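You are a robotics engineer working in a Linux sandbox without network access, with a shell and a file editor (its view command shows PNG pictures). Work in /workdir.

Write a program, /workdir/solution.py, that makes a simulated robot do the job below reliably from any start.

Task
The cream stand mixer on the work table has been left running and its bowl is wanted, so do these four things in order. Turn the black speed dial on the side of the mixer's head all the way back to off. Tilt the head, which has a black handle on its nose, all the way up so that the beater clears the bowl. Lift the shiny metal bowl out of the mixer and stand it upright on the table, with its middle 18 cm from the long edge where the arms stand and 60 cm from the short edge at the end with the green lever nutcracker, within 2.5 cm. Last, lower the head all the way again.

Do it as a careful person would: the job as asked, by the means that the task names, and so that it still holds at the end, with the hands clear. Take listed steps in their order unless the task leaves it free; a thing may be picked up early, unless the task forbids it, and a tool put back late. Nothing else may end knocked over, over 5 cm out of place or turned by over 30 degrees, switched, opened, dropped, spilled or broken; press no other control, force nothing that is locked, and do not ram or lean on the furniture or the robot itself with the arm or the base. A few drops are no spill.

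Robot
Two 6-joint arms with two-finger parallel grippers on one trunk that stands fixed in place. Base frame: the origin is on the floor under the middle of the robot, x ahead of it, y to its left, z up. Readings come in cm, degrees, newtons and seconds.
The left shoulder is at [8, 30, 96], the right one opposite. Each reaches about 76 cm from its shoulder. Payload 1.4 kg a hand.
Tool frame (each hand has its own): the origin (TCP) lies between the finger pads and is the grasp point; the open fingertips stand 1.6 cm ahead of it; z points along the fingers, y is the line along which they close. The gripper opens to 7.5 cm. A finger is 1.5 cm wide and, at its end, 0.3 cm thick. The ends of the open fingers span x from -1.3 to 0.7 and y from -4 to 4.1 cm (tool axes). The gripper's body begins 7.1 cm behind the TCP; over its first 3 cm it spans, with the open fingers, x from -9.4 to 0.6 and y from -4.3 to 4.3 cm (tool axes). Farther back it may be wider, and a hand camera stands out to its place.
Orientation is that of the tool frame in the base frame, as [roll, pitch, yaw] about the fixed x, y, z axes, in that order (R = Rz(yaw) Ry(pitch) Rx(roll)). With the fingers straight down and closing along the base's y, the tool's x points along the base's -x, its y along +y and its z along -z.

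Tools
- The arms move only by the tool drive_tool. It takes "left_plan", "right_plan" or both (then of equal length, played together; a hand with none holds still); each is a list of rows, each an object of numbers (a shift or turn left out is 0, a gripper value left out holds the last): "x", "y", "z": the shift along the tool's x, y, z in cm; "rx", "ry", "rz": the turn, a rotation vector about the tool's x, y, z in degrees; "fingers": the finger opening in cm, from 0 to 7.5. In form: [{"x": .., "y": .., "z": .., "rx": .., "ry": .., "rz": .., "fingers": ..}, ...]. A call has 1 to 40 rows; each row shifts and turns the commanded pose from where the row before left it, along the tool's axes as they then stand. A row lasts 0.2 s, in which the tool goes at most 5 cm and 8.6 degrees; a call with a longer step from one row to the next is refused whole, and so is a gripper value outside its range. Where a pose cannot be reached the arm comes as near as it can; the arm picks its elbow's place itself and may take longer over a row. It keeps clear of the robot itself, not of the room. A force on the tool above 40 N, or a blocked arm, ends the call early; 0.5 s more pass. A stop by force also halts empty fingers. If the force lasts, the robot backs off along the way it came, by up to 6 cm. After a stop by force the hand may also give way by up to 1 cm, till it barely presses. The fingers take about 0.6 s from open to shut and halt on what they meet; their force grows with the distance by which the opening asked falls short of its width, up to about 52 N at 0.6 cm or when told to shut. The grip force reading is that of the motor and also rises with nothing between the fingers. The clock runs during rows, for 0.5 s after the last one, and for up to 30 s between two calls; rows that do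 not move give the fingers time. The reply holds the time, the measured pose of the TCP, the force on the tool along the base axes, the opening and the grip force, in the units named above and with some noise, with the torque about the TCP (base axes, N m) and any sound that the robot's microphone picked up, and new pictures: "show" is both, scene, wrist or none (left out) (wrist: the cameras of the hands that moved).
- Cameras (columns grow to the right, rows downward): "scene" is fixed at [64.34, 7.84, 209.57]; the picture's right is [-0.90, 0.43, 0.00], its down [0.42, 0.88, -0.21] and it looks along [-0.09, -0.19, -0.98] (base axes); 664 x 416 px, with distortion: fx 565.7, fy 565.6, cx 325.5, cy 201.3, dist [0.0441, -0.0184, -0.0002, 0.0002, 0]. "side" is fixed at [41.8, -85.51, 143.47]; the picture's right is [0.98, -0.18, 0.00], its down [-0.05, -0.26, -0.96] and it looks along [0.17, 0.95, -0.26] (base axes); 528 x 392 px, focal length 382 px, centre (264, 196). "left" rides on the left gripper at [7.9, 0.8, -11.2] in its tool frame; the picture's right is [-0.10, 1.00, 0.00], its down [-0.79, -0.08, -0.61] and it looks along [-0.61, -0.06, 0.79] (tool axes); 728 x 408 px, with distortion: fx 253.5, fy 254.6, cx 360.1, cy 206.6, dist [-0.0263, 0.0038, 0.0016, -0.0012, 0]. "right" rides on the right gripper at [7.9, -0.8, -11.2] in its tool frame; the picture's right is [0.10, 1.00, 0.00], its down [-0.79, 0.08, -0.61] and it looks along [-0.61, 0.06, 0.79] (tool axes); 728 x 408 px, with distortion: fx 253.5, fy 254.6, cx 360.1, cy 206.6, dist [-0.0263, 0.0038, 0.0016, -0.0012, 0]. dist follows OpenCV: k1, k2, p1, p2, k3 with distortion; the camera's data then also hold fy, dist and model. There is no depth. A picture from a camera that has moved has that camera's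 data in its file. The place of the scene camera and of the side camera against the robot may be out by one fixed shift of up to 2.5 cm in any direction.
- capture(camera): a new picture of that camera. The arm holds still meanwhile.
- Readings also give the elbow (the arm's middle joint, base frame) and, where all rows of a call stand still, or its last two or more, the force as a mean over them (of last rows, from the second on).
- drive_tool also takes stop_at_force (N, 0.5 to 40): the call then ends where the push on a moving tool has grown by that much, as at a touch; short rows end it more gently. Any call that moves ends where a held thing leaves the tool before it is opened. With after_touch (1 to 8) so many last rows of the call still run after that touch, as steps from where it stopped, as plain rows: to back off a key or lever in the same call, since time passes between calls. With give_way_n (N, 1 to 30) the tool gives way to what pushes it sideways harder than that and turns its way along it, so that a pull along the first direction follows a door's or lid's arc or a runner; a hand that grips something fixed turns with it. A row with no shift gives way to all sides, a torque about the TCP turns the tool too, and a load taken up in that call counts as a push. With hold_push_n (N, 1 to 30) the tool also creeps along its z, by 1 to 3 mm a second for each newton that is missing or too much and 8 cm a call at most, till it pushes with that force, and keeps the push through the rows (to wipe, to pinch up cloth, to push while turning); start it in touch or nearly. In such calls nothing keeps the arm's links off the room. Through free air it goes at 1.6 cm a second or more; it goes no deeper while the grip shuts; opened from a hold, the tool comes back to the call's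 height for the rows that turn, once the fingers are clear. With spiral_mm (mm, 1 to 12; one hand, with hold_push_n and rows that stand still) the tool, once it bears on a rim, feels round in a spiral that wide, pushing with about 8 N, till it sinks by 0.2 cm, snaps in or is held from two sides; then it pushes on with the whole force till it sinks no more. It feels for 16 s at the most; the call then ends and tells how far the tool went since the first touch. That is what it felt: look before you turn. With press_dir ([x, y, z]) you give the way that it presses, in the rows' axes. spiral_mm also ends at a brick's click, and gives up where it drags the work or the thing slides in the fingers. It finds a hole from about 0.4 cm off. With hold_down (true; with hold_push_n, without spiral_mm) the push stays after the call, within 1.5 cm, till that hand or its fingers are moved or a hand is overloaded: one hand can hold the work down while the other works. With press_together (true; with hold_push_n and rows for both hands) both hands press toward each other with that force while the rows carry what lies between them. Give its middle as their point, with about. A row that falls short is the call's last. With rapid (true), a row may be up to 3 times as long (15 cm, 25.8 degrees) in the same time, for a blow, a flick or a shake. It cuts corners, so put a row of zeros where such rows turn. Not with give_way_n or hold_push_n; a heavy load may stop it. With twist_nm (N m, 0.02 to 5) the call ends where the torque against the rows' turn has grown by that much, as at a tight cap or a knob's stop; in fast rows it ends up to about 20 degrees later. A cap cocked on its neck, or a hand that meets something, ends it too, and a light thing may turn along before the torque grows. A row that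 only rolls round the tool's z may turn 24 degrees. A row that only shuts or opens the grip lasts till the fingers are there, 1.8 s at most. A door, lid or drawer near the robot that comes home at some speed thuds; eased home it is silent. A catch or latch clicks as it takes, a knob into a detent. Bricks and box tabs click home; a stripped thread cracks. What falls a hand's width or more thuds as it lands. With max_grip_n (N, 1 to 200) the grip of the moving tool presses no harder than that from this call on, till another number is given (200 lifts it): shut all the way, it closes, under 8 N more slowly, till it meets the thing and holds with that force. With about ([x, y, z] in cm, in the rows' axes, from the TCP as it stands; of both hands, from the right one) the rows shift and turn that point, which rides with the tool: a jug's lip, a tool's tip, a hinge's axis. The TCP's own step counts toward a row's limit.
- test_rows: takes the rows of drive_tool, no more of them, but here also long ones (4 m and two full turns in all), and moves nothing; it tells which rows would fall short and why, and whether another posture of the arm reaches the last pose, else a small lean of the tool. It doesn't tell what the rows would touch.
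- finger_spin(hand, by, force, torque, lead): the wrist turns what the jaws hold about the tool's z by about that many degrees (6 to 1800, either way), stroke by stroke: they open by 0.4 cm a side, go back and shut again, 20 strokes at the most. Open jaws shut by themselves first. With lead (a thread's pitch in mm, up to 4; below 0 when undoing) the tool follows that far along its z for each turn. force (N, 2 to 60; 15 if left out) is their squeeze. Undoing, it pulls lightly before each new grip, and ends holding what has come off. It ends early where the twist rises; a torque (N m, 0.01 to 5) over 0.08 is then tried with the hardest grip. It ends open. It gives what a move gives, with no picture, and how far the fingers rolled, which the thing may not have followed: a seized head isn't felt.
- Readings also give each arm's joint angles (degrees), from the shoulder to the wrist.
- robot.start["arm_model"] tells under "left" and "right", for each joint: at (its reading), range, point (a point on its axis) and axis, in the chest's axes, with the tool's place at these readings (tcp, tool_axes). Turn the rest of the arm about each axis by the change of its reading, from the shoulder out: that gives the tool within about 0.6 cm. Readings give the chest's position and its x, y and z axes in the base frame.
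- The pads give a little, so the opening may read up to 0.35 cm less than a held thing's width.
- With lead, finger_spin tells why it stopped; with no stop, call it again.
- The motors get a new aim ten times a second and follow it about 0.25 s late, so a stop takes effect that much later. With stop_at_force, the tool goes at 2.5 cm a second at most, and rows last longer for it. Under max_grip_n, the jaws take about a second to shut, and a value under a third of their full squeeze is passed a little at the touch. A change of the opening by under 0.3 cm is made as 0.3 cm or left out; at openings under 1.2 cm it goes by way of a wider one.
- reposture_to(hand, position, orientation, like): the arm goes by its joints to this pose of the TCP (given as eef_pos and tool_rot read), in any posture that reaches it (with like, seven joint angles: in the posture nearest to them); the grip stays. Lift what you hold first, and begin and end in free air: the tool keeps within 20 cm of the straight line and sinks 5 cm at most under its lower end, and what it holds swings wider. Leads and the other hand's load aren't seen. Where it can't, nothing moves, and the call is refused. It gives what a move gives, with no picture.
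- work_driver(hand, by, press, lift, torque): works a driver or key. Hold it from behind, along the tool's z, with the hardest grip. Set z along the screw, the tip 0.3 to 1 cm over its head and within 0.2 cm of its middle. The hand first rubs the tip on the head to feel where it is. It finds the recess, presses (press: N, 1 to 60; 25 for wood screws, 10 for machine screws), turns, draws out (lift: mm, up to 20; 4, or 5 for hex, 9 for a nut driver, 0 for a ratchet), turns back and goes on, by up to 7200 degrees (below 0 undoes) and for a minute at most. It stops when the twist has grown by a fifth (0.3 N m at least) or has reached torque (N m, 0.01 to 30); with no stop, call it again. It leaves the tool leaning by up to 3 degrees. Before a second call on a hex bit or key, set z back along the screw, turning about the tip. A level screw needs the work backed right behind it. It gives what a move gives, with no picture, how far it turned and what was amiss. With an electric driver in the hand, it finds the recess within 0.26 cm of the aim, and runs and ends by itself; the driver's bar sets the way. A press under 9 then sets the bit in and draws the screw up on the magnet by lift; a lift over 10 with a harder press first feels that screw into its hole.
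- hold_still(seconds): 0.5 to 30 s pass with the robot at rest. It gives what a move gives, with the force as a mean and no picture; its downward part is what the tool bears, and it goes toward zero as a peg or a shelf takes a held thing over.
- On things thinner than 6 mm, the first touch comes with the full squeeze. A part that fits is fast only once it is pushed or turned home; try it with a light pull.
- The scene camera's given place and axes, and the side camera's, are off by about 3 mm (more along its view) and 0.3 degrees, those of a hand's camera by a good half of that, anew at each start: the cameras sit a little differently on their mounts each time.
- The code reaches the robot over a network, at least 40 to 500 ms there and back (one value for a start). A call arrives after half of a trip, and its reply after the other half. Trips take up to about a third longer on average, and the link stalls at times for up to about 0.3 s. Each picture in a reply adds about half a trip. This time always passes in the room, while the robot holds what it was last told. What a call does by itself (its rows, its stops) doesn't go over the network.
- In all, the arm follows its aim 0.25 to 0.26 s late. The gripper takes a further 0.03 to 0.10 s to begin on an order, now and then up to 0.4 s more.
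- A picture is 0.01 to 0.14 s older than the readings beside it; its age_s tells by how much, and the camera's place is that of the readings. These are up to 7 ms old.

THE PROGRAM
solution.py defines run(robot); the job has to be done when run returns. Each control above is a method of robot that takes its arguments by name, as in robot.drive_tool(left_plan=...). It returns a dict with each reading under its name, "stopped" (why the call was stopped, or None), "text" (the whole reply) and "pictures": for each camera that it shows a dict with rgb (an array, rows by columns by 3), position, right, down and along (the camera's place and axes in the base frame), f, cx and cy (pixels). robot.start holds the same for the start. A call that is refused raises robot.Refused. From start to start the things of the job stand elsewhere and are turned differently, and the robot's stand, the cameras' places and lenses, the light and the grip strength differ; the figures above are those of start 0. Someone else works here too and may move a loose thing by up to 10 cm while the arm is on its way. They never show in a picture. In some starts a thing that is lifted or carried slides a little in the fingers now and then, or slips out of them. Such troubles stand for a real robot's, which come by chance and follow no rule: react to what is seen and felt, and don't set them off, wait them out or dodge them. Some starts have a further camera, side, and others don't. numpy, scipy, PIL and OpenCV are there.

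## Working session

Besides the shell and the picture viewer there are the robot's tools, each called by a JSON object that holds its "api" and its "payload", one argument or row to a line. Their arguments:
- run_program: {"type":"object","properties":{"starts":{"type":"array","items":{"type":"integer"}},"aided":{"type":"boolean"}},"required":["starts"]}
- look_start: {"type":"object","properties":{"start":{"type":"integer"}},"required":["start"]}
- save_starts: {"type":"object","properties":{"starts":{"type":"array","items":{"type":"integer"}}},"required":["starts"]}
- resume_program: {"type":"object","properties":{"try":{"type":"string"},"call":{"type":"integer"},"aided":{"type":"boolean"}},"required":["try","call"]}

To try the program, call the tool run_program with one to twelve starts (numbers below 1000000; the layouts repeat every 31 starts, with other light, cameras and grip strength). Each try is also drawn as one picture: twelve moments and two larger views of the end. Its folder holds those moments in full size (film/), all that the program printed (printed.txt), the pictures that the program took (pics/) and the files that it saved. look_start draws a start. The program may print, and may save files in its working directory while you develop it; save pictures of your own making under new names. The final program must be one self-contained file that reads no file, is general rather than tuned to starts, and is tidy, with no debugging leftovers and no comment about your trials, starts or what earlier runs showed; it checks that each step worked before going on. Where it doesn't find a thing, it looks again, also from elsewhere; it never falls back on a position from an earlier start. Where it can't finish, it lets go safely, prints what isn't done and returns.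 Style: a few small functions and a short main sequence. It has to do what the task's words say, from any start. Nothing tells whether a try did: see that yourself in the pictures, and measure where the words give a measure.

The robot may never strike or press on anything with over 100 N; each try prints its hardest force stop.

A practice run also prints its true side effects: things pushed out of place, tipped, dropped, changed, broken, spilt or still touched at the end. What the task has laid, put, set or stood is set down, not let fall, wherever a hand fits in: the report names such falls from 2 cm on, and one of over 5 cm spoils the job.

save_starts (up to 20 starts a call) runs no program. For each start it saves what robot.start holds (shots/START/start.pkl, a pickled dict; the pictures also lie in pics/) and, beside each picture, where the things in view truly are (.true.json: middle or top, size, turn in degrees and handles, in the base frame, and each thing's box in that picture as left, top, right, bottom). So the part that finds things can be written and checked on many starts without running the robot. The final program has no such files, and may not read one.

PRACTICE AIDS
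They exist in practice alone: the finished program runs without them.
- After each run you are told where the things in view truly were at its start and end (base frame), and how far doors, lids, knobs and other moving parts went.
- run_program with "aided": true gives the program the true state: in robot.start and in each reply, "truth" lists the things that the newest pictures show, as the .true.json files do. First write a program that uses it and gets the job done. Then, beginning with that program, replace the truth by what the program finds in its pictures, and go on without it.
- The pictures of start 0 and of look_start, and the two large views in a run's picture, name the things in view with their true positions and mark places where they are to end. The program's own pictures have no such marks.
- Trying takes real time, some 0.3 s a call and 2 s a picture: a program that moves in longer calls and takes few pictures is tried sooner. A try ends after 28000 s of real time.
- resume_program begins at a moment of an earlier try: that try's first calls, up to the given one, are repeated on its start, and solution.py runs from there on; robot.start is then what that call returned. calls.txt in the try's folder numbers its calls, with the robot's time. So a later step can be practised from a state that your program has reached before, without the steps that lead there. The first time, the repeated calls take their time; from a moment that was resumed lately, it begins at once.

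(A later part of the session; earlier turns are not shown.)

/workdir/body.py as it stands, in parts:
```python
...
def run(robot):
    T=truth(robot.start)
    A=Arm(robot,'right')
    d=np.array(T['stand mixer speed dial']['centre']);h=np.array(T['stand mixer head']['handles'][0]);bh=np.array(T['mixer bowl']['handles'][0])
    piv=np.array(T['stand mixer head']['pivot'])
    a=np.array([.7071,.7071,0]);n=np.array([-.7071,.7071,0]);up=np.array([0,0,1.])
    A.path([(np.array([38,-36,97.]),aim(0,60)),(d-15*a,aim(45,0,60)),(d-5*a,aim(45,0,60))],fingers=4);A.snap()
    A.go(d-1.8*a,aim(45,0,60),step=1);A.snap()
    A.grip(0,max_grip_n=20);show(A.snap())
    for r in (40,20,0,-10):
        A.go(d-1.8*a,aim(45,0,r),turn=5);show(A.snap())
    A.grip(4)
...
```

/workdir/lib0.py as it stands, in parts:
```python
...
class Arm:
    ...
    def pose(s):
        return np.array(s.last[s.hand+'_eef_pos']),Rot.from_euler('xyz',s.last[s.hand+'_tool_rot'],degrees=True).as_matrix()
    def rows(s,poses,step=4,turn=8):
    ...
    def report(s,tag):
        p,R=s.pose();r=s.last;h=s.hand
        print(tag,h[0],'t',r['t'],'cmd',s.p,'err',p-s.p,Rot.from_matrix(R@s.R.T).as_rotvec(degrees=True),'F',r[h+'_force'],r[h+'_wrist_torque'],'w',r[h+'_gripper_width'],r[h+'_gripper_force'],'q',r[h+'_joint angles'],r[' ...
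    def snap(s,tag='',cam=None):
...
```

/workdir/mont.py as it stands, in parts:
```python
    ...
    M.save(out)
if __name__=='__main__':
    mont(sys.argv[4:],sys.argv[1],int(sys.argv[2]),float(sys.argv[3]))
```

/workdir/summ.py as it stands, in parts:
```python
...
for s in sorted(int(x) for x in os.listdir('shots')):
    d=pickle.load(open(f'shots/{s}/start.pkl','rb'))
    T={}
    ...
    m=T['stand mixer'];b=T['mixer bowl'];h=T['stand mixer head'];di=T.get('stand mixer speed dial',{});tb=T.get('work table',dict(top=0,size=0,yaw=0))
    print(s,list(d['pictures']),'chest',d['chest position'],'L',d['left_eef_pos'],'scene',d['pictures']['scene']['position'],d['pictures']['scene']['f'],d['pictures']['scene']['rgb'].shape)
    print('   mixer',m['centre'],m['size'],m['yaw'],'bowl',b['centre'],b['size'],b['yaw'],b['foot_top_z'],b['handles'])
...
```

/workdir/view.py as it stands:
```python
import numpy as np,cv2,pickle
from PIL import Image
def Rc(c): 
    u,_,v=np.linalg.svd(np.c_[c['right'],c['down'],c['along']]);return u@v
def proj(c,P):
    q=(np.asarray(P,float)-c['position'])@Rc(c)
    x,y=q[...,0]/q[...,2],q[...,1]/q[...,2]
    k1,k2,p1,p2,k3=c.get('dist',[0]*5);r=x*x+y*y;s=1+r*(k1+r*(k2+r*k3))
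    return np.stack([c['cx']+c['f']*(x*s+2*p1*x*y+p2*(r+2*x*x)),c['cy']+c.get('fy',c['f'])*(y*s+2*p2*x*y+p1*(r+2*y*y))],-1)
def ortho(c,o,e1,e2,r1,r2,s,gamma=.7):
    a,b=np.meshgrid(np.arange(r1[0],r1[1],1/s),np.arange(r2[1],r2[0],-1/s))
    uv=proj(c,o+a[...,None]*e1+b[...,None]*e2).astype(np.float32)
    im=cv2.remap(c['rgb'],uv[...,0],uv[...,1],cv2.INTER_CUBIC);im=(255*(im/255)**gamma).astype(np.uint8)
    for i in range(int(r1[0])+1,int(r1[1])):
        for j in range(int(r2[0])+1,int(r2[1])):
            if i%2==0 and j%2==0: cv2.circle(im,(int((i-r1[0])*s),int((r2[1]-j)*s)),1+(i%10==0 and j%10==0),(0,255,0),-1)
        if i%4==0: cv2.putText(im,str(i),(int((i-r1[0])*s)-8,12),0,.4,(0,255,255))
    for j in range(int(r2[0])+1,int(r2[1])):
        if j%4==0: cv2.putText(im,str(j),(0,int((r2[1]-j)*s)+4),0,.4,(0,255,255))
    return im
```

View /workdir/tmp/m.png

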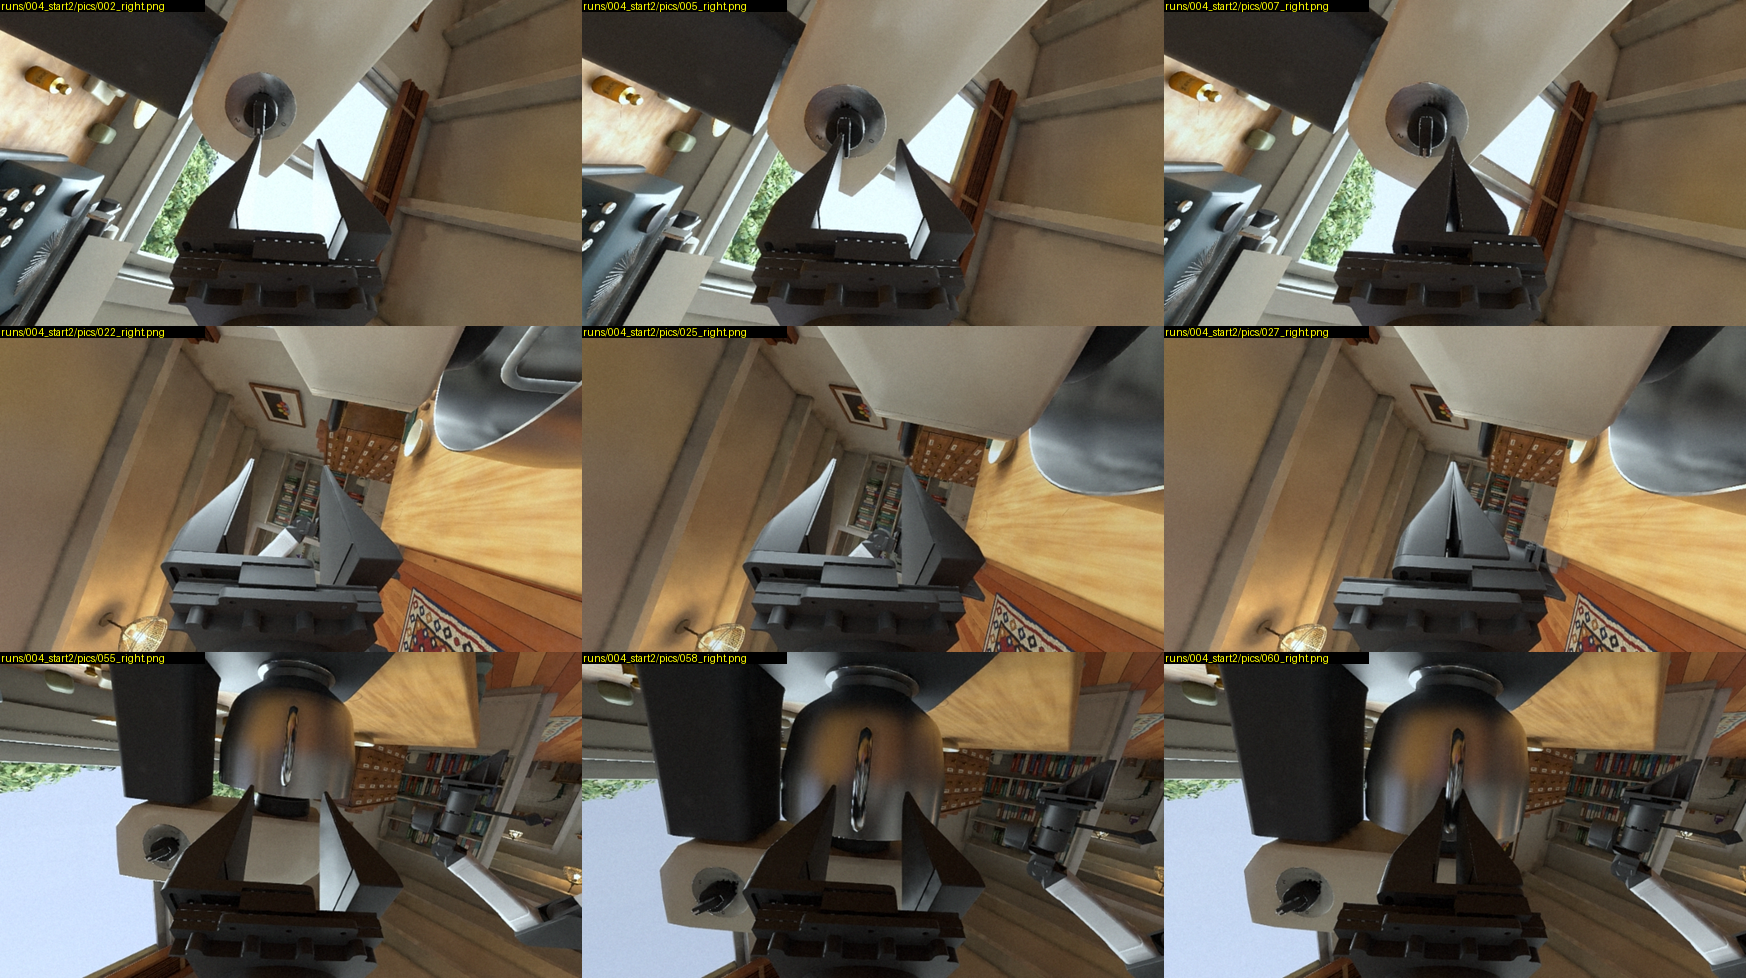

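```bash
cd /workdir; cat > cal.py <<'E'
import numpy as np,cv2,pickle,sys,json
from PIL import Image
from scipy.spatial import ConvexHull
from scipy.spatial.transform import Rotation as Rot
from scipy.ndimage import map_coordinates
from view import Rc
np.set_printoptions(precision=2,suppress=True,linewidth=170)
def ball(n):
    i=np.arange(n)+.5;z=1-2*i/n;a=i*np.pi*(3-5**.5);r=np.sqrt(1-z*z);return np.c_[r*np.cos(a),r*np.sin(a),z]
G=np.array([[i,j,k] for i in(-1,0,1) for j in(-1,0,1) for k in (-1,0,1) if (i,j,k)!=(0,0,0)],float)
BALL=G/np.linalg.norm(G,axis=1)[:,None]
def rounded(P,r): return (np.array(P,float)[:,None]+r*BALL).reshape(-1,3)
def both(P): return [(x,s*y,z) for x,y,z in P for s in(1,-1)]
A=np.linspace(0,2*np.pi,40,endpoint=False)
def lathe(pr,x=0): return np.vstack([np.c_[x+r*np.cos(A),r*np.sin(A),0*A+z] for r,z in pr])
TH0=dict(hw=4.9,hr=.8,nx=6.2,bz=23.7,nz=30.5,tx=1.7,tz=33.6,tw=4.9,rx=-23.2,rx2=-24.7,rw=3.7,rz=26.8,rz2=33.6,bx=-21.6,nw=4.9,rz3=25.2,
 kx=9.62,kz=28.8,ky=3.6,kr=.55,dx=-15.5,dz=28.8,dy=5.8,dr=3.35,kn=1.45,kny=7.3,fl=1.55,fw=.35,fy=8.9,
 cx0=-23,cx1=-12,cy=5,cc=1,ct=22.4,cx0t=-23,cx1t=-12.5,cyt=5,
 bx0=-24.4,bx1=10.6,by=11.5,bc=2,bt=3.6,bb=.5,bs=2.8,bi=.7,
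 r0=10,r1=9.7,r2=9.3,r3=8.4,r4=7.2,r5=5.,zt=19.1,hy=12.95,hz0=10.5,hz1=16.3,hrr=.55,hz2=17.6,hz3=9.8,ur=3.8,uz=20.3,sr=5.5,sz=4.2)
def shape(t,dial=60,tilt=0):
    t=type('T',(),t);p={}
    p['head']=rounded(both([(t.nx,t.nw,t.bz),(t.nx,t.nw,t.nz),(t.tx,t.tw,t.tz),(t.rx,t.tw,t.tz),(t.rx2,t.rw,t.rz2),(t.rx2,t.rw,t.rz),(t.rx,t.hw,t.rz3),(t.bx,t.hw,t.bz),(t.tx,t.hw,t.bz)]),t.hr)
    p['bar']=rounded(both([(t.kx,t.ky-.4,t.kz)]),t.kr)
    p['post1']=rounded([(t.kx-.4,t.ky,t.kz),(6,t.ky,t.kz)],t.kr);p['post2']=p['post1']*[1,-1,1]
    ring=lambda r,y:np.c_[t.dx+r*np.cos(A),0*A+y,t.dz+r*np.sin(A)]
    p['plate']=np.vstack([ring(t.dr,t.dy),ring(t.dr,t.dy-.1)])
    p['knob']=np.vstack([ring(t.kn,t.dy),ring(t.kn,t.kny)])
    f=np.array([[a*t.fw,y,b*t.fl] for a in(-1,1) for b in(-1,1) for y in(t.kny,t.fy)])
    p['fin']=Rot.from_euler('y',-dial,degrees=True).apply(f)+[t.dx,0,t.dz]
    p['hub']=lathe([(t.ur,t.uz),(t.ur,24)])
    H=np.array([-20.36,0,23.2])
    for k in p: p[k]=Rot.from_euler('y',-tilt,degrees=True).apply(p[k]-H)+H
    oc=lambda x0,x1,y,c,z:both([(x0,y-c,z),(x0+c,y,z),(x1-c,y,z),(x1,y-c,z)])
    p['col']=np.array(oc(t.cx0,t.cx1,t.cy,t.cc,t.bt)+oc(t.cx0t,t.cx1t,t.cyt,t.cc,t.ct))
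    p['base']=np.array(oc(t.bx0,t.bx1,t.by,t.bc,t.bb)+oc(t.bx0,t.bx1,t.by,t.bc,t.bs)+oc(t.bx0+t.bi,t.bx1-t.bi,t.by-t.bi,t.bc,t.bt))
    p['bowl']=lathe([(t.r0,t.zt),(t.r1,15),(t.r2,12),(t.r3,9),(t.r4,7),(t.r5,5.5)])
    p['grip']=rounded([(0,t.hy,t.hz0),(0,t.hy,t.hz1)],t.hrr)
    p['stub1']=rounded([(0,t.hy-.4,t.hz1+.4),(0,9.5,t.hz2)],t.hrr)
    p['stub2']=rounded([(0,t.hy-.4,t.hz0-.4),(0,8.5,t.hz3)],t.hrr)
    p['seat']=lathe([(t.sr,t.bt),(t.sr,t.sz)])
    return p
def pix(c,q):
    x,y=q[...,0]/q[...,2],q[...,1]/q[...,2]
    k1,k2,p1,p2,k3=c.get('dist',[0]*5);r=x*x+y*y;s=1+r*(k1+r*(k2+r*k3))
    return np.stack([c['cx']+c['f']*(x*s+2*p1*x*y+p2*(r+2*x*x)),c['cy']+c.get('fy',c['f'])*(y*s+2*p2*x*y+p1*(r+2*y*y))],-1)
def gripper(w):
    f=np.array([(x,w/2+y,z) for x,y,z in[(1,-.25,1.9),(1,.6,1.9),(-1.5,-.25,1.9),(-1.5,.6,1.9),(.4,-.25,-6.5),(.4,3.5,-6.3),(-6,-.4,-6.5),(-6,3.5,-6.5),(.7,2,-3)]])
    return [f,f*[1,-1,1],np.array([(x,y,z) for x in(.6,-9.4) for y in(-5,5) for z in(-6.2,-12)])]
class V:
    def __init__(s,c,o,yaw,tool=None,w=7.5,dial=60,tilt=0,name='',skip=()):
        s.c=c;M=Rot.from_euler('z',yaw,degrees=True).as_matrix();s.name=name;s.skip=skip
        s.R0=M.T@Rc(c);s.p0=M.T@(c['position']-o);s.x=np.zeros(6);s.dial=dial;s.tilt=tilt
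        s.img=cv2.GaussianBlur(np.sqrt(c['rgb'].astype(np.float32)+4),(0,0),.8)
        s.gx=cv2.Sobel(s.img,-1,1,0)/8;s.gy=cv2.Sobel(s.img,-1,0,1)/8
        s.occ=[] if tool is None else [ConvexHull((g@tool[1].T+tool[0]-c['position'])@Rc(c)).equations for g in gripper(w)]
        s.sig=np.array([.8]*3+[.05]*3) if tool is not None else np.array([1.5]*3+[.005]*3)
    def cam(s,P,x=None):
        x=s.x if x is None else x
        return (P-s.p0-x[:3])@s.R0@Rot.from_rotvec(x[3:]).as_matrix()
    def samples(s,th,step=5):
        parts=shape(th,s.dial,s.tilt);names=list(parts);P=np.vstack(list(parts.values()));Q=s.cam(P);out=[];k0=0
        for n,(k,p) in enumerate(parts.items()):
            idx=np.arange(k0,k0+len(p));k0+=len(p)
            if k in s.skip: continue
            q=Q[idx];h=ConvexHull(np.vstack([q,[0,0,0]]))
            for tri in h.simplices[(h.simplices==len(q)).any(1)]:
                i,j=tri[tri!=len(q)]
                L=np.linalg.norm(q[i]/np.linalg.norm(q[i])-q[j]/np.linalg.norm(q[j]))*s.c['f']
                m=int(L/step+np.random.rand())
                out+=[(idx[i],idx[j],(a+.5)/m,n) for a in range(m)]
        o=np.array(out);i,j,w,n=o[:,0].astype(int),o[:,1].astype(int),o[:,2:3],o[:,3].astype(int)
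        q=Q[i]*(1-w)+Q[j]*w;ok=q[:,2]>.45*np.linalg.norm(q,axis=1)
        for m,E in enumerate([ConvexHull(s.cam(p)).equations for p in parts.values()]+s.occ):
            den=q@E[:,:3].T;t=-(E[:,3]+.03)/den
            t0=np.where(den<0,t,0).max(1);t1=np.minimum(np.where(den>0,t,9).min(1),1-.5/np.linalg.norm(q,axis=1))
            ok&=(t0>t1)|(n==m)
        uv=pix(s.c,q);d=pix(s.c,q+.01*(Q[j]-Q[i]))-uv;nr=np.c_[-d[:,1],d[:,0]]/np.linalg.norm(d,axis=1)[:,None]
        H,W=s.img.shape[:2];ok&=(uv[:,0]>3)&(uv[:,0]<W-4)&(uv[:,1]>3)&(uv[:,1]<H-4)
        s.i,s.j,s.w,s.n,s.uv,s.nr=i[ok],j[ok],w[ok],n[ok],uv[ok],nr[ok];s.P=P[s.i]*(1-s.w)+P[s.j]*s.w
    def coarse(s,rad=32):
        ch=[]
        mag=np.sqrt((s.gx**2+s.gy**2).sum(2))
        for a in np.arange(12)*np.pi/12:
            g=np.linalg.norm(s.gx*np.cos(a)+s.gy*np.sin(a),axis=2)
            r=((g/(mag+1e-6))**8*mag/(mag+.5)).astype(np.float32)
            ch.append(np.pad(cv2.GaussianBlur(r,(0,0),2)-cv2.GaussianBlur(r,(0,0),10),120))
        ch=np.array(ch);b=np.round(np.arctan2(s.nr[:,1],s.nr[:,0])/np.pi*12).astype(int)%12
        g=np.radians(np.arange(-6,6.1,.5)) if s.occ else np.radians(np.arange(-1.6,1.61,.15))
        rv=np.array(np.meshgrid(g,g,np.radians(np.arange(-6,6.1,1.5)) if s.occ else [0])).reshape(3,-1).T
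        q=s.cam(s.P)@Rot.from_rotvec(rv).as_matrix();uv=np.round(pix(s.c,q)).astype(int)+120
        sc=ch[b,np.clip(uv[...,1],0,ch.shape[1]-1),np.clip(uv[...,0],0,ch.shape[2]-1)].mean(1)
        s.x[3:]+=rv[sc.argmax()]
    def match(s,W):
        k=np.arange(-W,W+.1,.25);pt=s.uv[:,None]+k[None,:,None]*s.nr[:,None];pt=pt.astype(np.float32)
        gx,gy=[cv2.remap(g,pt[...,0],pt[...,1],cv2.INTER_CUBIC) for g in(s.gx,s.gy)]
        g=np.linalg.norm(gx*s.nr[:,0,None,None]+gy*s.nr[:,1,None,None],axis=2);t=np.linalg.norm(-gx*s.nr[:,1,None,None]+gy*s.nr[:,0,None,None],axis=2)
        pk=np.zeros_like(g,bool);pk[:,1:-1]=(g[:,1:-1]>g[:,2:])&(g[:,1:-1]>=g[:,:-2]);pk&=(g>2*t)&(g>.12)
        sc=pk*g/(g+.5)*np.exp(-.5*(k/(.6*W))**2);b=sc.argmax(1);r=np.arange(len(b))
        s.tg=pt[r,b];s.wt=(pk*g/(g+.4))[r,b]
    def res(s,P=None,x=None): return ((pix(s.c,s.cam(s.P if P is None else P,x))-s.tg)*s.nr).sum(1)
    def draw(s,z=2):
        im=cv2.resize((255*(s.c['rgb']/255)**.7).astype(np.uint8),None,fx=z,fy=z,interpolation=cv2.INTER_CUBIC)
        r=s.res()
        for u,e,w in zip(pix(s.c,s.cam(s.P)),r,s.wt): cv2.circle(im,tuple(np.round((u+.5)*z-.5).astype(int)),1,(0,255,0) if abs(e)<1 and w>0 else(255,0,0),-1)
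        return im
def load(run,start,sel=None):
    T={t['name']:t for t in json.load(open(f'shots/{start%31}/pics/000_scene.true.json'))['things']}
    o=np.r_[np.array(T['stand mixer head']['pivot'][:2])+[-14.4,14.4],80];out=[]
    for k,(tag,cam,r,last) in enumerate(pickle.load(open(f'runs/{run}/log.pkl','rb'))):
        if sel is not None and k not in sel: continue
        T={t['name']:t for t in r['truth']}
        tool=(np.array(last[cam+'_eef_pos']),Rot.from_euler('xyz',last[cam+'_tool_rot'],degrees=True).as_matrix()) if cam in('left','right') else None
        out.append(V(r['pictures'][cam],o,135,tool,last.get(cam+'_gripper_width'),T.get('stand mixer speed dial',{}).get('now',60),T.get('stand mixer head',{}).get('now',0),f'{run}:{k}'))
    return out
def bundle(vs,th,free,W,c):
    keys=list(free);n=len(keys);N=n+6*len(vs);H=np.zeros((N,N));b=np.zeros(N)
    for a,k in enumerate(keys): H[a,a]+=1/free[k]**2;b[a]+=(th[k]-TH0[k])/free[k]**2
    cache={}
    for m,v in enumerate(vs):
        v.samples(th);v.match(W);r=v.res();J=np.zeros((len(r),N))
        key=(v.dial,v.tilt)
        if key not in cache: cache[key]=[np.vstack(list(shape({**th,k:th[k]+.01},*key).values())) for k in keys]
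        for a,P in enumerate(cache[key]): J[:,a]=(v.res(P[v.i]*(1-v.w)+P[v.j]*v.w)-r)/.01
        for a in range(6):
            J[:,n+6*m+a]=(v.res(x=v.x+1e-4*np.eye(6)[a])-r)/1e-4;H[n+6*m+a,n+6*m+a]+=1/v.sig[a]**2;b[n+6*m+a]+=v.x[a]/v.sig[a]**2
        w=v.wt/(1+(r/c)**2)**2/c**2*.5;H+=J.T@(J*w[:,None]);b+=J.T@(w*r)
    d=-np.linalg.solve(H,b)
    for a,k in enumerate(keys): th[k]+=d[a]
    for m,v in enumerate(vs): v.x+=d[n+6*m:n+6*m+6]
def sheet(vs,f,cols=3,S=640):
    ims=[]
    for v in vs:
        im=v.draw(3);lo=np.maximum(v.uv.min(0)*3-30,0).astype(int);hi=(v.uv.max(0)*3+30).astype(int);im=im[lo[1]:hi[1],lo[0]:hi[0]]
        k=S/max(im.shape[:2]);im=cv2.resize(im,None,fx=k,fy=k,interpolation=cv2.INTER_AREA);o=np.zeros((S,S,3),np.uint8);o[:im.shape[0],:im.shape[1]]=im[:S,:S];cv2.putText(o,v.name,(2,12),0,.45,(255,255,0));ims.append(o)
    while len(ims)%cols: ims.append(ims[0]*0)
    Image.fromarray(np.vstack([np.hstack(ims[i:i+cols]) for i in range(0,len(ims),cols)])).save(f)
if __name__=='__main__':
    vs=load('003_start0',0,[0,1,2,3,4,5,6,7,8,9,10,11,12,13,14,16,17])+load('004_start2',2,[0,1,7,8])
    for s in (1,2,3,5,7,8,9,11,12):
        d=pickle.load(open(f'shots/{s}/start.pkl','rb'));T={t['name']:t for t in json.load(open(f'shots/{s}/pics/000_scene.true.json'))['things']}
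        o=np.r_[np.array(T['stand mixer head']['pivot'][:2])+[-14.4,14.4],80]
        vs.append(V(d['pictures']['scene'],o,135,name=f'scene{s}'))
        if s in(1,2,3,8): vs.append(V(d['pictures']['side'],o,135,name=f'side{s}'))
    th=dict(TH0)
    for v in vs: v.samples(th);v.coarse()
    for W,c in[(10,5)]*3+[(6,3)]*2: bundle(vs,th,{},W,c)
    free={k:.5 for k in th};free.update(kx=.03,kz=.02,dx=.03,dz=.02,zt=.03,r0=.03,hy=.05,ct=.03,bx0=.1,bx1=.1)
    for W,c in[(8,4)]*4+[(5,2)]*5+[(3,1.2)]*6: bundle(vs,th,free,W,c)
    print({k:round(float(v),2) for k,v in th.items()})
    for v in vs: print(v.name,v.x[:3],np.degrees(v.x[3:]),len(v.P),round(np.mean((abs(v.res())<1)&(v.wt>0)),2))
    pickle.dump((th,[v.x for v in vs]),open('cal.pkl','wb'))
    sheet([vs[i] for i in(0,2,5,8,10,11,13,18,23)],'tmp/m.png')
E
time python3 cal.py
```

```text
{'hw': 5.29, 'hr': 1.06, 'nx': 5.86, 'bz': 23.91, 'nz': 30.43, 'tx': 1.63, 'tz': 33.83, 'tw': 5.25, 'rx': -22.41, 'rx2': -23.64, 'rw': 4.42, 'rz': 26.65, 'rz2': 33.23, 'bx': -21.83, 'nw': 4.88, 'rz3': 25.15, 'kx': 9.62, 'kz': 28.8, 'ky': 3.4, 'kr': 0.52, 'dx': -15.52, 'dz': 28.79, 'dy': 6.28, 'dr': 3.42, 'kn': 1.48, 'kny': 7.56, 'fl': 1.4, 'fw': 0.39, 'fy': 8.89, 'cx0': -22.97, 'cx1': -12.43, 'cy': 5.26, 'cc': 1.02, 'ct': 22.43, 'cx0t': -22.26, 'cx1t': -12.92, 'cyt': 5.35, 'bx0': -24.38, 'bx1': 10.37, 'by': 12.4, 'bc': 2.47, 'bt': 3.3, 'bb': 0.69, 'bs': 2.13, 'bi': 0.82, 'r0': 9.98, 'r1': 10.05, 'r2': 9.64, 'r3': 8.8, 'r4': 7.35, 'r5': 5.32, 'zt': 19.11, 'hy': 12.98, 'hz0': 10.61, 'hz1': 16.37, 'hrr': 0.37, 'hz2': 17.69, 'hz3': 9.92, 'ur': 4.24, 'uz': 20.58, 'sr': 5.13, 'sz': 4.17}
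003_start0:0 [ 0.4   0.72 -0.11] [ 0.22  0.61 -2.58] 301 0.53
003_start0:1 [-0.39  0.63  0.18] [ 0.07  1.35 -2.92] 307 0.69
003_start0:2 [0.05 0.56 0.17] [-0.35  0.85 -2.84] 295 0.67
003_start0:3 [-0.48  0.09  0.04] [-0.39  1.82 -2.75] 294 0.68
003_start0:4 [-0.02  0.24  0.02] [-1.07  0.84 -2.81] 296 0.62
003_start0:5 [0.24 0.56 0.69] [ 0.74  1.06 -2.55] 316 0.69
003_start0:6 [0.78 0.68 0.04] [-0.25  0.05 -0.11] 253 0.63
003_start0:7 [ 0.18  0.35 -0.91] [-0.11 -0.03  0.  ] 244 0.57
003_start0:8 [0.41 0.44 0.69] [ 0.8   1.22 -2.56] 359 0.74
003_start0:9 [0.61 0.79 0.65] [ 1.14  0.94 -2.23] 210 0.68
003_start0:10 [0.14 0.78 0.08] [-0.07 -0.37 -1.72] 187 0.59
003_start0:11 [0.91 0.77 0.6 ] [ 0.91  0.2  -2.12] 312 0.61
003_start0:12 [0.63 0.42 0.88] [ 1.19  1.02 -2.09] 263 0.75
003_start0:13 [ 0.05  0.42 -0.3 ] [ 0.73  1.08 -0.5 ] 198 0.61
003_start0:14 [-0.05  0.38 -0.08] [ 1.24  0.95 -0.62] 139 0.75
003_start0:16 [ 0.36  0.24 -0.63] [ 1.77  1.41 -0.78] 188 0.69
003_start0:17 [ 0.19  0.03 -0.84] [ 1.75  0.86 -0.75] 188 0.64
004_start2:0 [0.82 1.04 0.59] [-0.89  3.44  0.34] 195 0.61
004_start2:1 [ 0.41  0.59 -0.63] [-4.06  3.46  2.84] 217 0.41
004_start2:7 [0.62 0.99 0.47] [-3.15  1.63 -1.74] 256 0.54
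004_start2:8 [1.27 0.07 0.64] [-2.64 -2.8  -0.77] 118 0.54
scene1 [-0.31 -0.27 -0.03] [-0.17 -0.16  0.16] 240 0.52
side1 [-0.06  0.33 -1.35] [-0.09  0.06  0.06] 170 0.74
scene2 [-0.2  -0.62 -0.37] [ 0.02  0.16 -0.01] 246 0.67
side2 [ 0.05 -0.1  -0.84] [-0.08  0.05 -0.03] 259 0.63
scene3 [ 0.35 -0.18 -0.4 ] [-0.07 -0.12  0.18] 220 0.77
side3 [-0.77  0.27 -1.02] [-0.09 -0.03 -0.06] 227 0.68
scene5 [ 0.14  0.22 -1.09] [ 0.19 -0.12  0.16] 271 0.75
scene7 [ 0.42  0.65 -1.42] [0.15 0.05 0.2 ] 252 0.76
scene8 [-0.43 -0.62 -0.19] [-0.03  0.05  0.05] 259 0.74
side8 [-0.47 -0.17 -1.3 ] [-0.12  0.04 -0.03] 232 0.73
scene9 [ 0.54  0.38 -0.32] [-0.1  -0.08  0.15] 253 0.68
scene11 [-0.43  0.76  0.18] [-0.02  0.12 -0.12] 263 0.78
scene12 [ 0.19  0.74 -0.8 ] [ 0.01 -0.01 -0.01] 258 0.75
real	1m3.495s
user	1m40.671s
sys	0m2.525s
```

View /workdir/tmp/m.png

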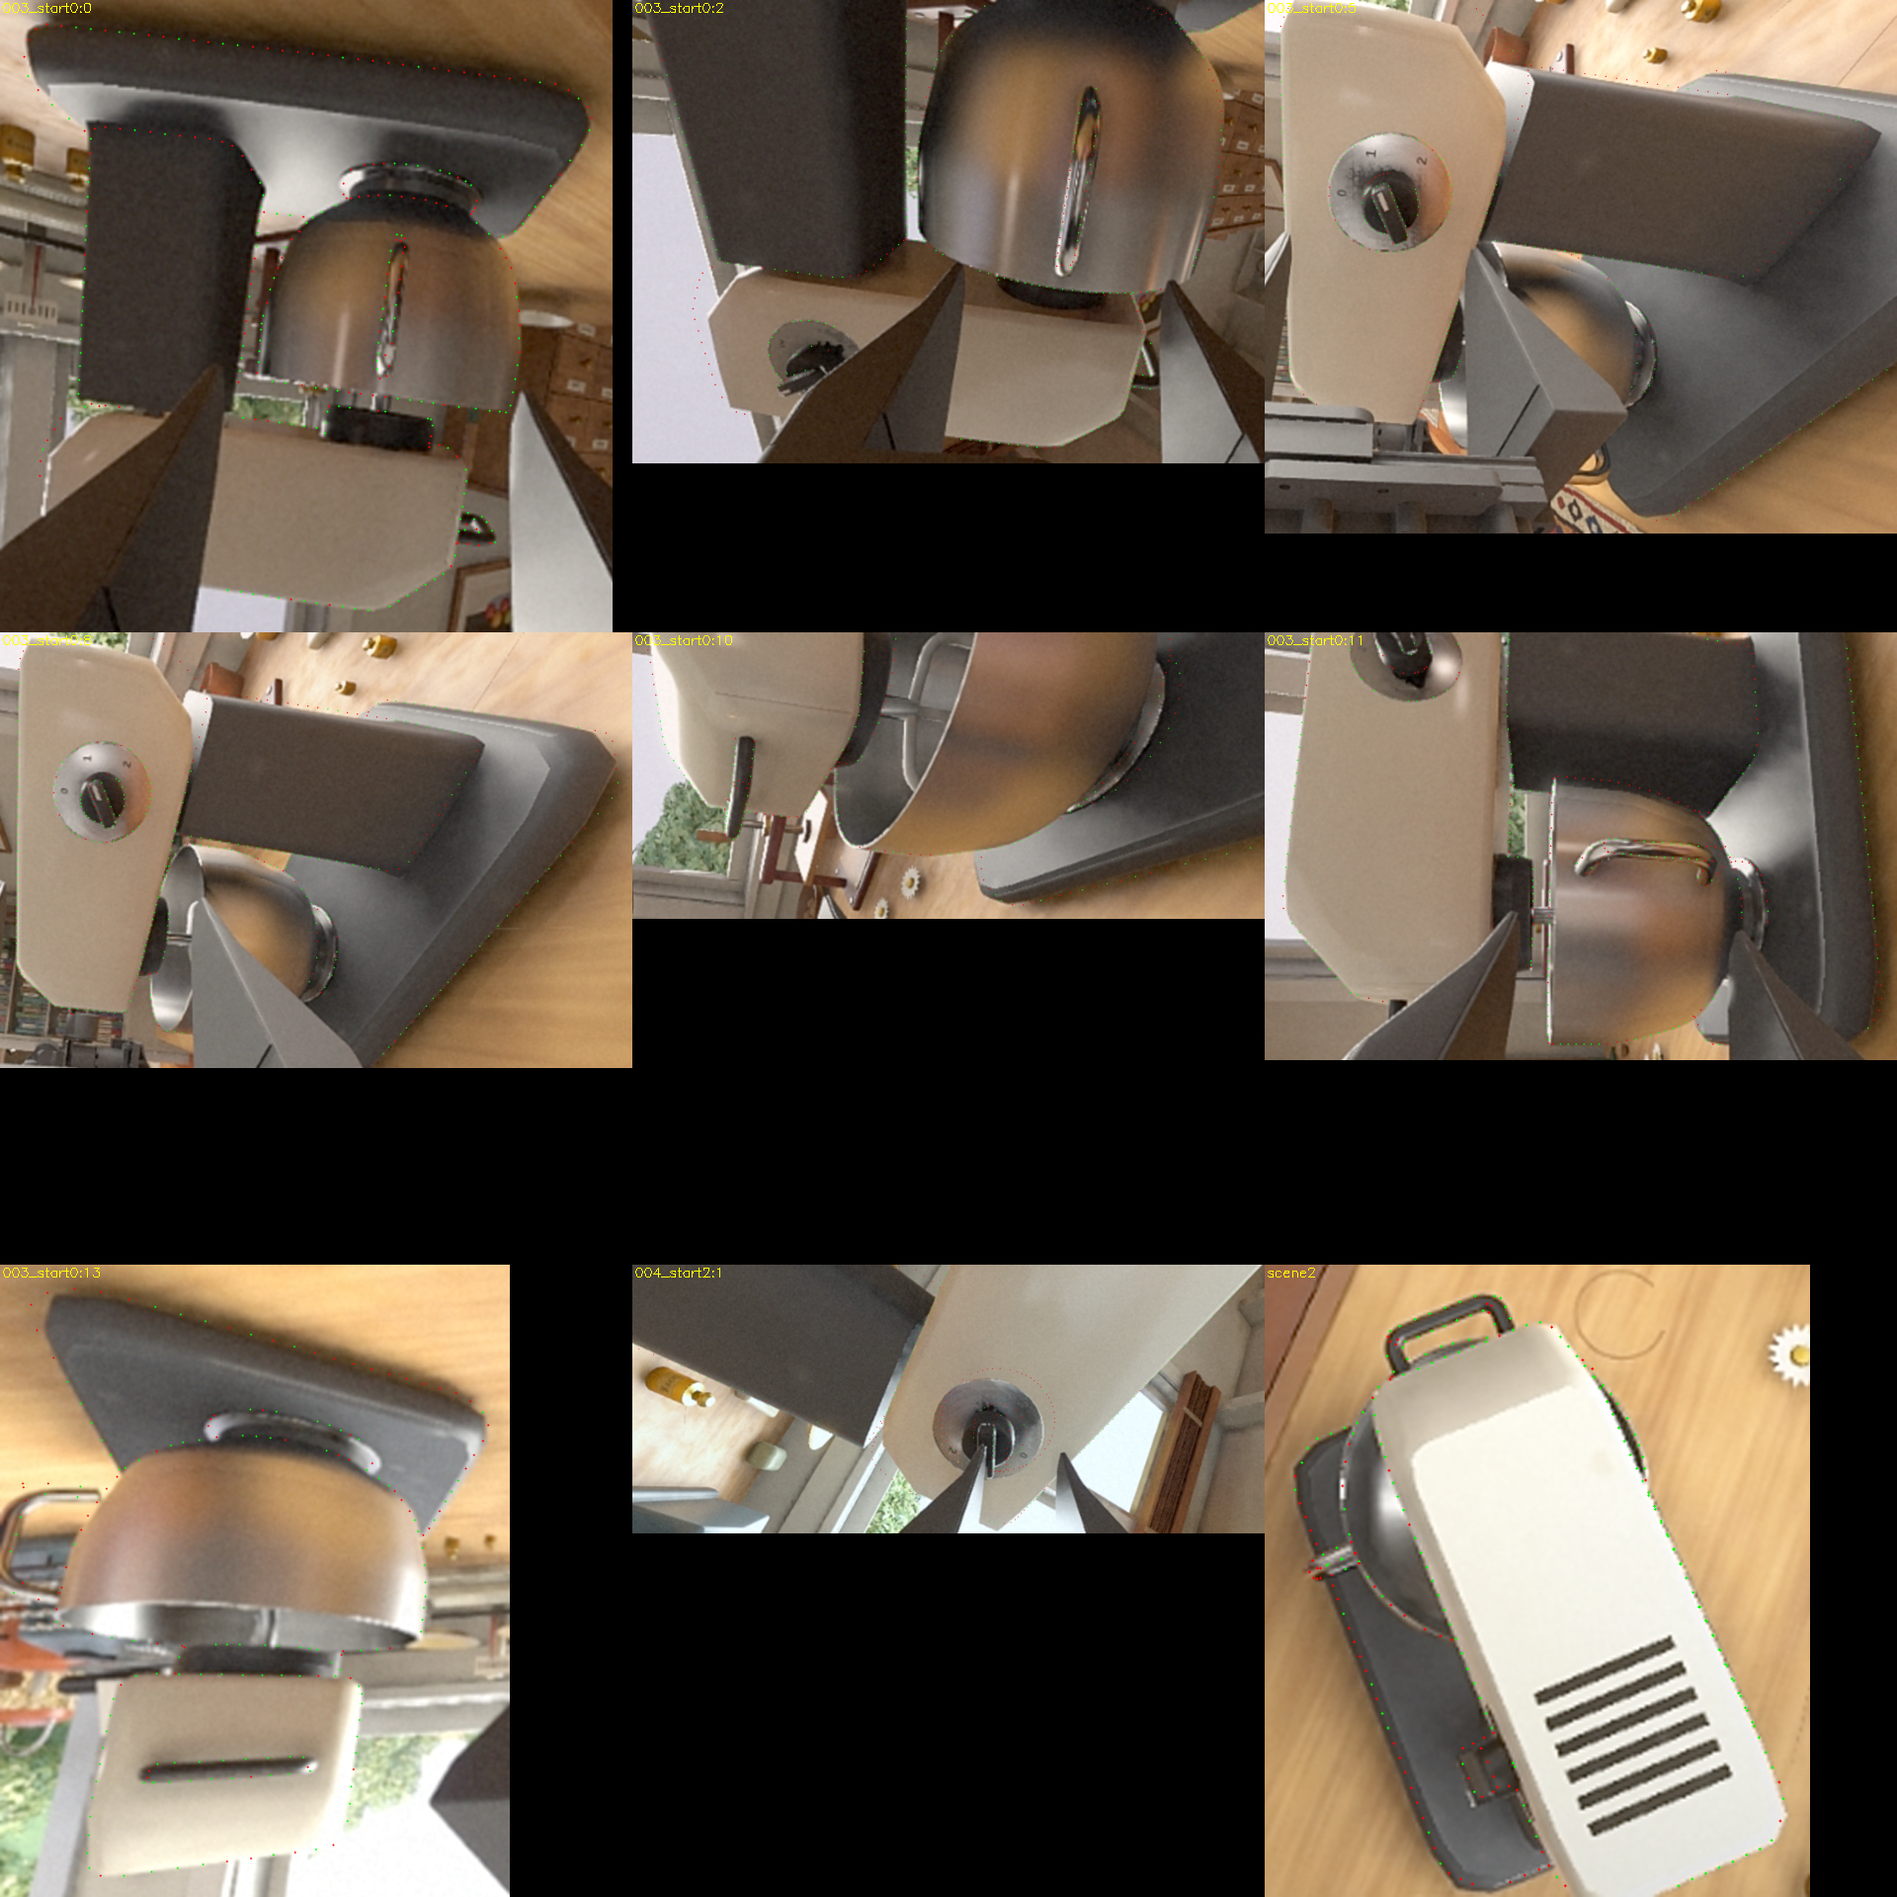

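```bash
cd /workdir; python3 - <<'E'
s=open('cal.py').read()
a=s.index('TH0=dict');b=s.index('def pix')
new='''def section(a0,a1,w,r,h):
    q=np.linspace(0,np.pi/2,4);c,s_=r*(1-np.cos(q)),r*(1-np.sin(q))
    return np.array(both([(a,w-d,h) for e,d in zip(c,s_) for a in(a0+e,a1-e)]))
TH0=dict(x0=7,w0=5.7,a0=22.8,b0=30.8,q0=1, x1=2,w1=6,a1=22.8,b1=34.7,q1=1.2, x2=-21.3,w2=6,a2=22.8,b2=34.7,q2=1.2, x3=-24.4,w3=4.6,a3=25.6,b3=33.6,q3=1,
 kx=9.62,kz=28.8,ky=3.5,kr=.52,dx=-15.5,dz=28.8,dy=6.1,dr=3.4,kn=1.48,kny=7.4,fl=1.45,fw=.38,fy=8.7,
 cx0=-23,cx1=-12,cy=5.3,cc=1.3,ct=22.4,cx0t=-22.6,cx1t=-12.9,cyt=5.,
 bx0=-24.4,bx1=10.6,by=12.3,bc=2.5,bt=3.5,bb=.3,bs=2.2,bi=1,
 r0=10,r1=9.95,r2=9.6,r3=8.7,r4=7.3,r5=5.2,zt=19.1,hy=13,hz0=10.5,hz1=17.3,hrr=.55,hc=1,ur=4.2,uz=20.6,sr=5.6,sz=4.2,vx=-11.8,vp=1.5,vw=.33,vy=3.9,vz=34.8)
def shape(t,dial=60,tilt=0):
    d=t;t=type('T',(),t);p={}
    p['head']=np.vstack([section(*[d[k+i] for k in 'abwqx']) for i in '0123'])[:,::-1]
    p['bar']=rounded(both([(t.kx,t.ky-.3,t.kz)]),t.kr)
    p['post1']=rounded([(t.kx-.3,t.ky,t.kz),(6,t.ky,t.kz)],t.kr);p['post2']=p['post1']*[1,-1,1]
    ring=lambda r,y:np.c_[t.dx+r*np.cos(A),0*A+y,t.dz+r*np.sin(A)]
    p['plate']=np.vstack([ring(t.dr,t.dy),ring(t.dr,t.dy-.1)])
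    p['knob']=np.vstack([ring(t.kn,t.dy),ring(t.kn,t.kny)])
    f=np.array([[a*t.fw,y,b*t.fl] for a in(-1,1) for b in(-1,1) for y in(t.kny,t.fy)])
    p['fin']=Rot.from_euler('y',-dial,degrees=True).apply(f)+[t.dx,0,t.dz]
    p['hub']=lathe([(t.ur,t.uz),(t.ur,24)])
    for i in range(6): p[f'v{i}']=np.array(both([(t.vx-i*t.vp+a*t.vw,t.vy,t.vz-z) for a in(-1,1) for z in(0,.05)]))
    H=np.array([-20.36,0,23.2])
    for k in p: p[k]=Rot.from_euler('y',-tilt,degrees=True).apply(p[k]-H)+H
    p['col']=np.vstack([section(t.cx0,t.cx1,t.cy,t.cc,t.bt),section(t.cx0t,t.cx1t,t.cyt,t.cc,t.ct)])
    oc=lambda x0,x1,y,c,z:both([(x0,y-c,z),(x0+c,y,z),(x1-c,y,z),(x1,y-c,z)])
    p['base']=np.array(oc(t.bx0,t.bx1,t.by,t.bc,t.bb)+oc(t.bx0,t.bx1,t.by,t.bc,t.bs)+oc(t.bx0+t.bi,t.bx1-t.bi,t.by-t.bi,t.bc,t.bt))
    p['bowl']=lathe([(t.r0,t.zt),(t.r1,15),(t.r2,12),(t.r3,9),(t.r4,7),(t.r5,5.5)])
    p['grip']=rounded([(0,t.hy,t.hz0+t.hc),(0,t.hy,t.hz1-t.hc)],t.hrr)
    p['stub1']=rounded([(0,t.hy-t.hc,t.hz1),(0,9.5,t.hz1)],t.hrr)
    p['stub2']=rounded([(0,t.hy-t.hc,t.hz0),(0,8.5,t.hz0)],t.hrr)
    p['seat']=lathe([(t.sr,t.bt),(t.sr,t.sz)])
    return p
'''
s=s[:a]+new+s[b:]
s=s.replace("hy=.05,ct=.03,bx0=.1,bx1=.1","hy=.05,ct=.03,bx0=.1,bx1=.1,hrr=.01,dy=.05").replace("),1,(0,255,0) if","),3,(0,255,0) if").replace("[0,1,7,8]","[0,7]").replace("sheet([vs[i] for i in(0,2,5,8,10,11,13,18,23)],'tmp/m.png')","sheet([vs[i] for i in(0,2,5,11,13,21)],'tmp/m.png',S=520)").replace("for v in vs: print","for v in vs[:20]: print")
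open('cal.py','w').write(s)
E
time python3 cal.py
```

```text
{'x0': 6.83, 'w0': 5.72, 'a0': 23.05, 'b0': 31.0, 'q0': 0.83, 'x1': 1.97, 'w1': 6.31, 'a1': 22.93, 'b1': 34.85, 'q1': 0.95, 'x2': -21.63, 'w2': 6.25, 'a2': 22.75, 'b2': 34.96, 'q2': 1.15, 'x3': -24.02, 'w3': 5.15, 'a3': 25.53, 'b3': 34.49, 'q3': 0.58, 'kx': 9.62, 'kz': 28.79, 'ky': 3.38, 'kr': 0.51, 'dx': -15.53, 'dz': 28.79, 'dy': 6.18, 'dr': 3.45, 'kn': 1.5, 'kny': 7.59, 'fl': 1.41, 'fw': 0.4, 'fy': 8.86, 'cx0': -22.94, 'cx1': -12.43, 'cy': 5.59, 'cc': 1.6, 'ct': 22.42, 'cx0t': -22.2, 'cx1t': -12.82, 'cyt': 5.39, 'bx0': -24.37, 'bx1': 10.37, 'by': 12.49, 'bc': 2.68, 'bt': 3.28, 'bb': -0.09, 'bs': 2.08, 'bi': 0.82, 'r0': 9.99, 'r1': 10.11, 'r2': 9.65, 'r3': 8.81, 'r4': 7.38, 'r5': 5.37, 'zt': 19.11, 'hy': 13.01, 'hz0': 10.62, 'hz1': 17.28, 'hrr': 0.54, 'hc': 1.39, 'ur': 4.31, 'uz': 20.61, 'sr': 5.15, 'sz': 4.24, 'vx': -12.2, 'vp': 1.41, 'vw': 0.38, 'vy': 3.99, 'vz': 34.86}
003_start0:0 [-0.05  0.64  0.05] [ 0.28  1.23 -2.91] 300 0.67
003_start0:1 [-0.27  0.68  0.21] [ 0.18  1.23 -3.01] 306 0.68
003_start0:2 [-0.14  0.61  0.16] [-0.38  1.14 -2.75] 295 0.66
003_start0:3 [-0.15  0.28  0.11] [-0.11  1.13 -2.8 ] 277 0.72
003_start0:4 [0.04 0.32 0.11] [-0.77  0.64 -2.72] 293 0.61
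003_start0:5 [0.34 0.64 0.55] [ 1.03  0.74 -2.7 ] 339 0.61
003_start0:6 [ 0.76  0.24 -0.48] [ 0.07  0.17 -0.12] 375 0.75
003_start0:7 [ 0.14  0.41 -0.79] [-0.15 -0.03  0.  ] 291 0.59
003_start0:8 [0.37 0.45 0.61] [ 0.74  1.1  -2.65] 373 0.73
003_start0:9 [0.62 0.7  0.84] [ 1.19  1.2  -1.99] 207 0.67
003_start0:10 [0.41 0.63 0.11] [ 0.13 -0.04 -2.16] 184 0.55
003_start0:11 [0.65 0.95 0.68] [ 0.45  0.34 -2.22] 298 0.63
003_start0:12 [0.36 0.63 0.51] [ 0.82  0.61 -2.44] 315 0.59
003_start0:13 [-0.13  0.3  -0.15] [ 1.    0.95 -0.52] 170 0.75
003_start0:14 [ 0.26  0.16 -0.48] [ 0.88  0.76 -0.96] 152 0.75
003_start0:16 [ 0.31  0.23 -0.5 ] [ 1.86  1.3  -0.6 ] 172 0.69
003_start0:17 [ 0.22  0.09 -0.89] [ 1.64  0.9  -0.58] 192 0.65
004_start2:0 [ 0.24  0.47 -0.02] [-3.1   3.68  2.03] 207 0.41
004_start2:7 [0.6  1.22 0.56] [-2.76  1.57 -1.43] 265 0.55
scene1 [ 0.1  -0.04 -1.61] [-0.02  0.18  0.06] 361 0.76
real	0m50.100s
user	1m26.551s
sys	0m1.641s
```

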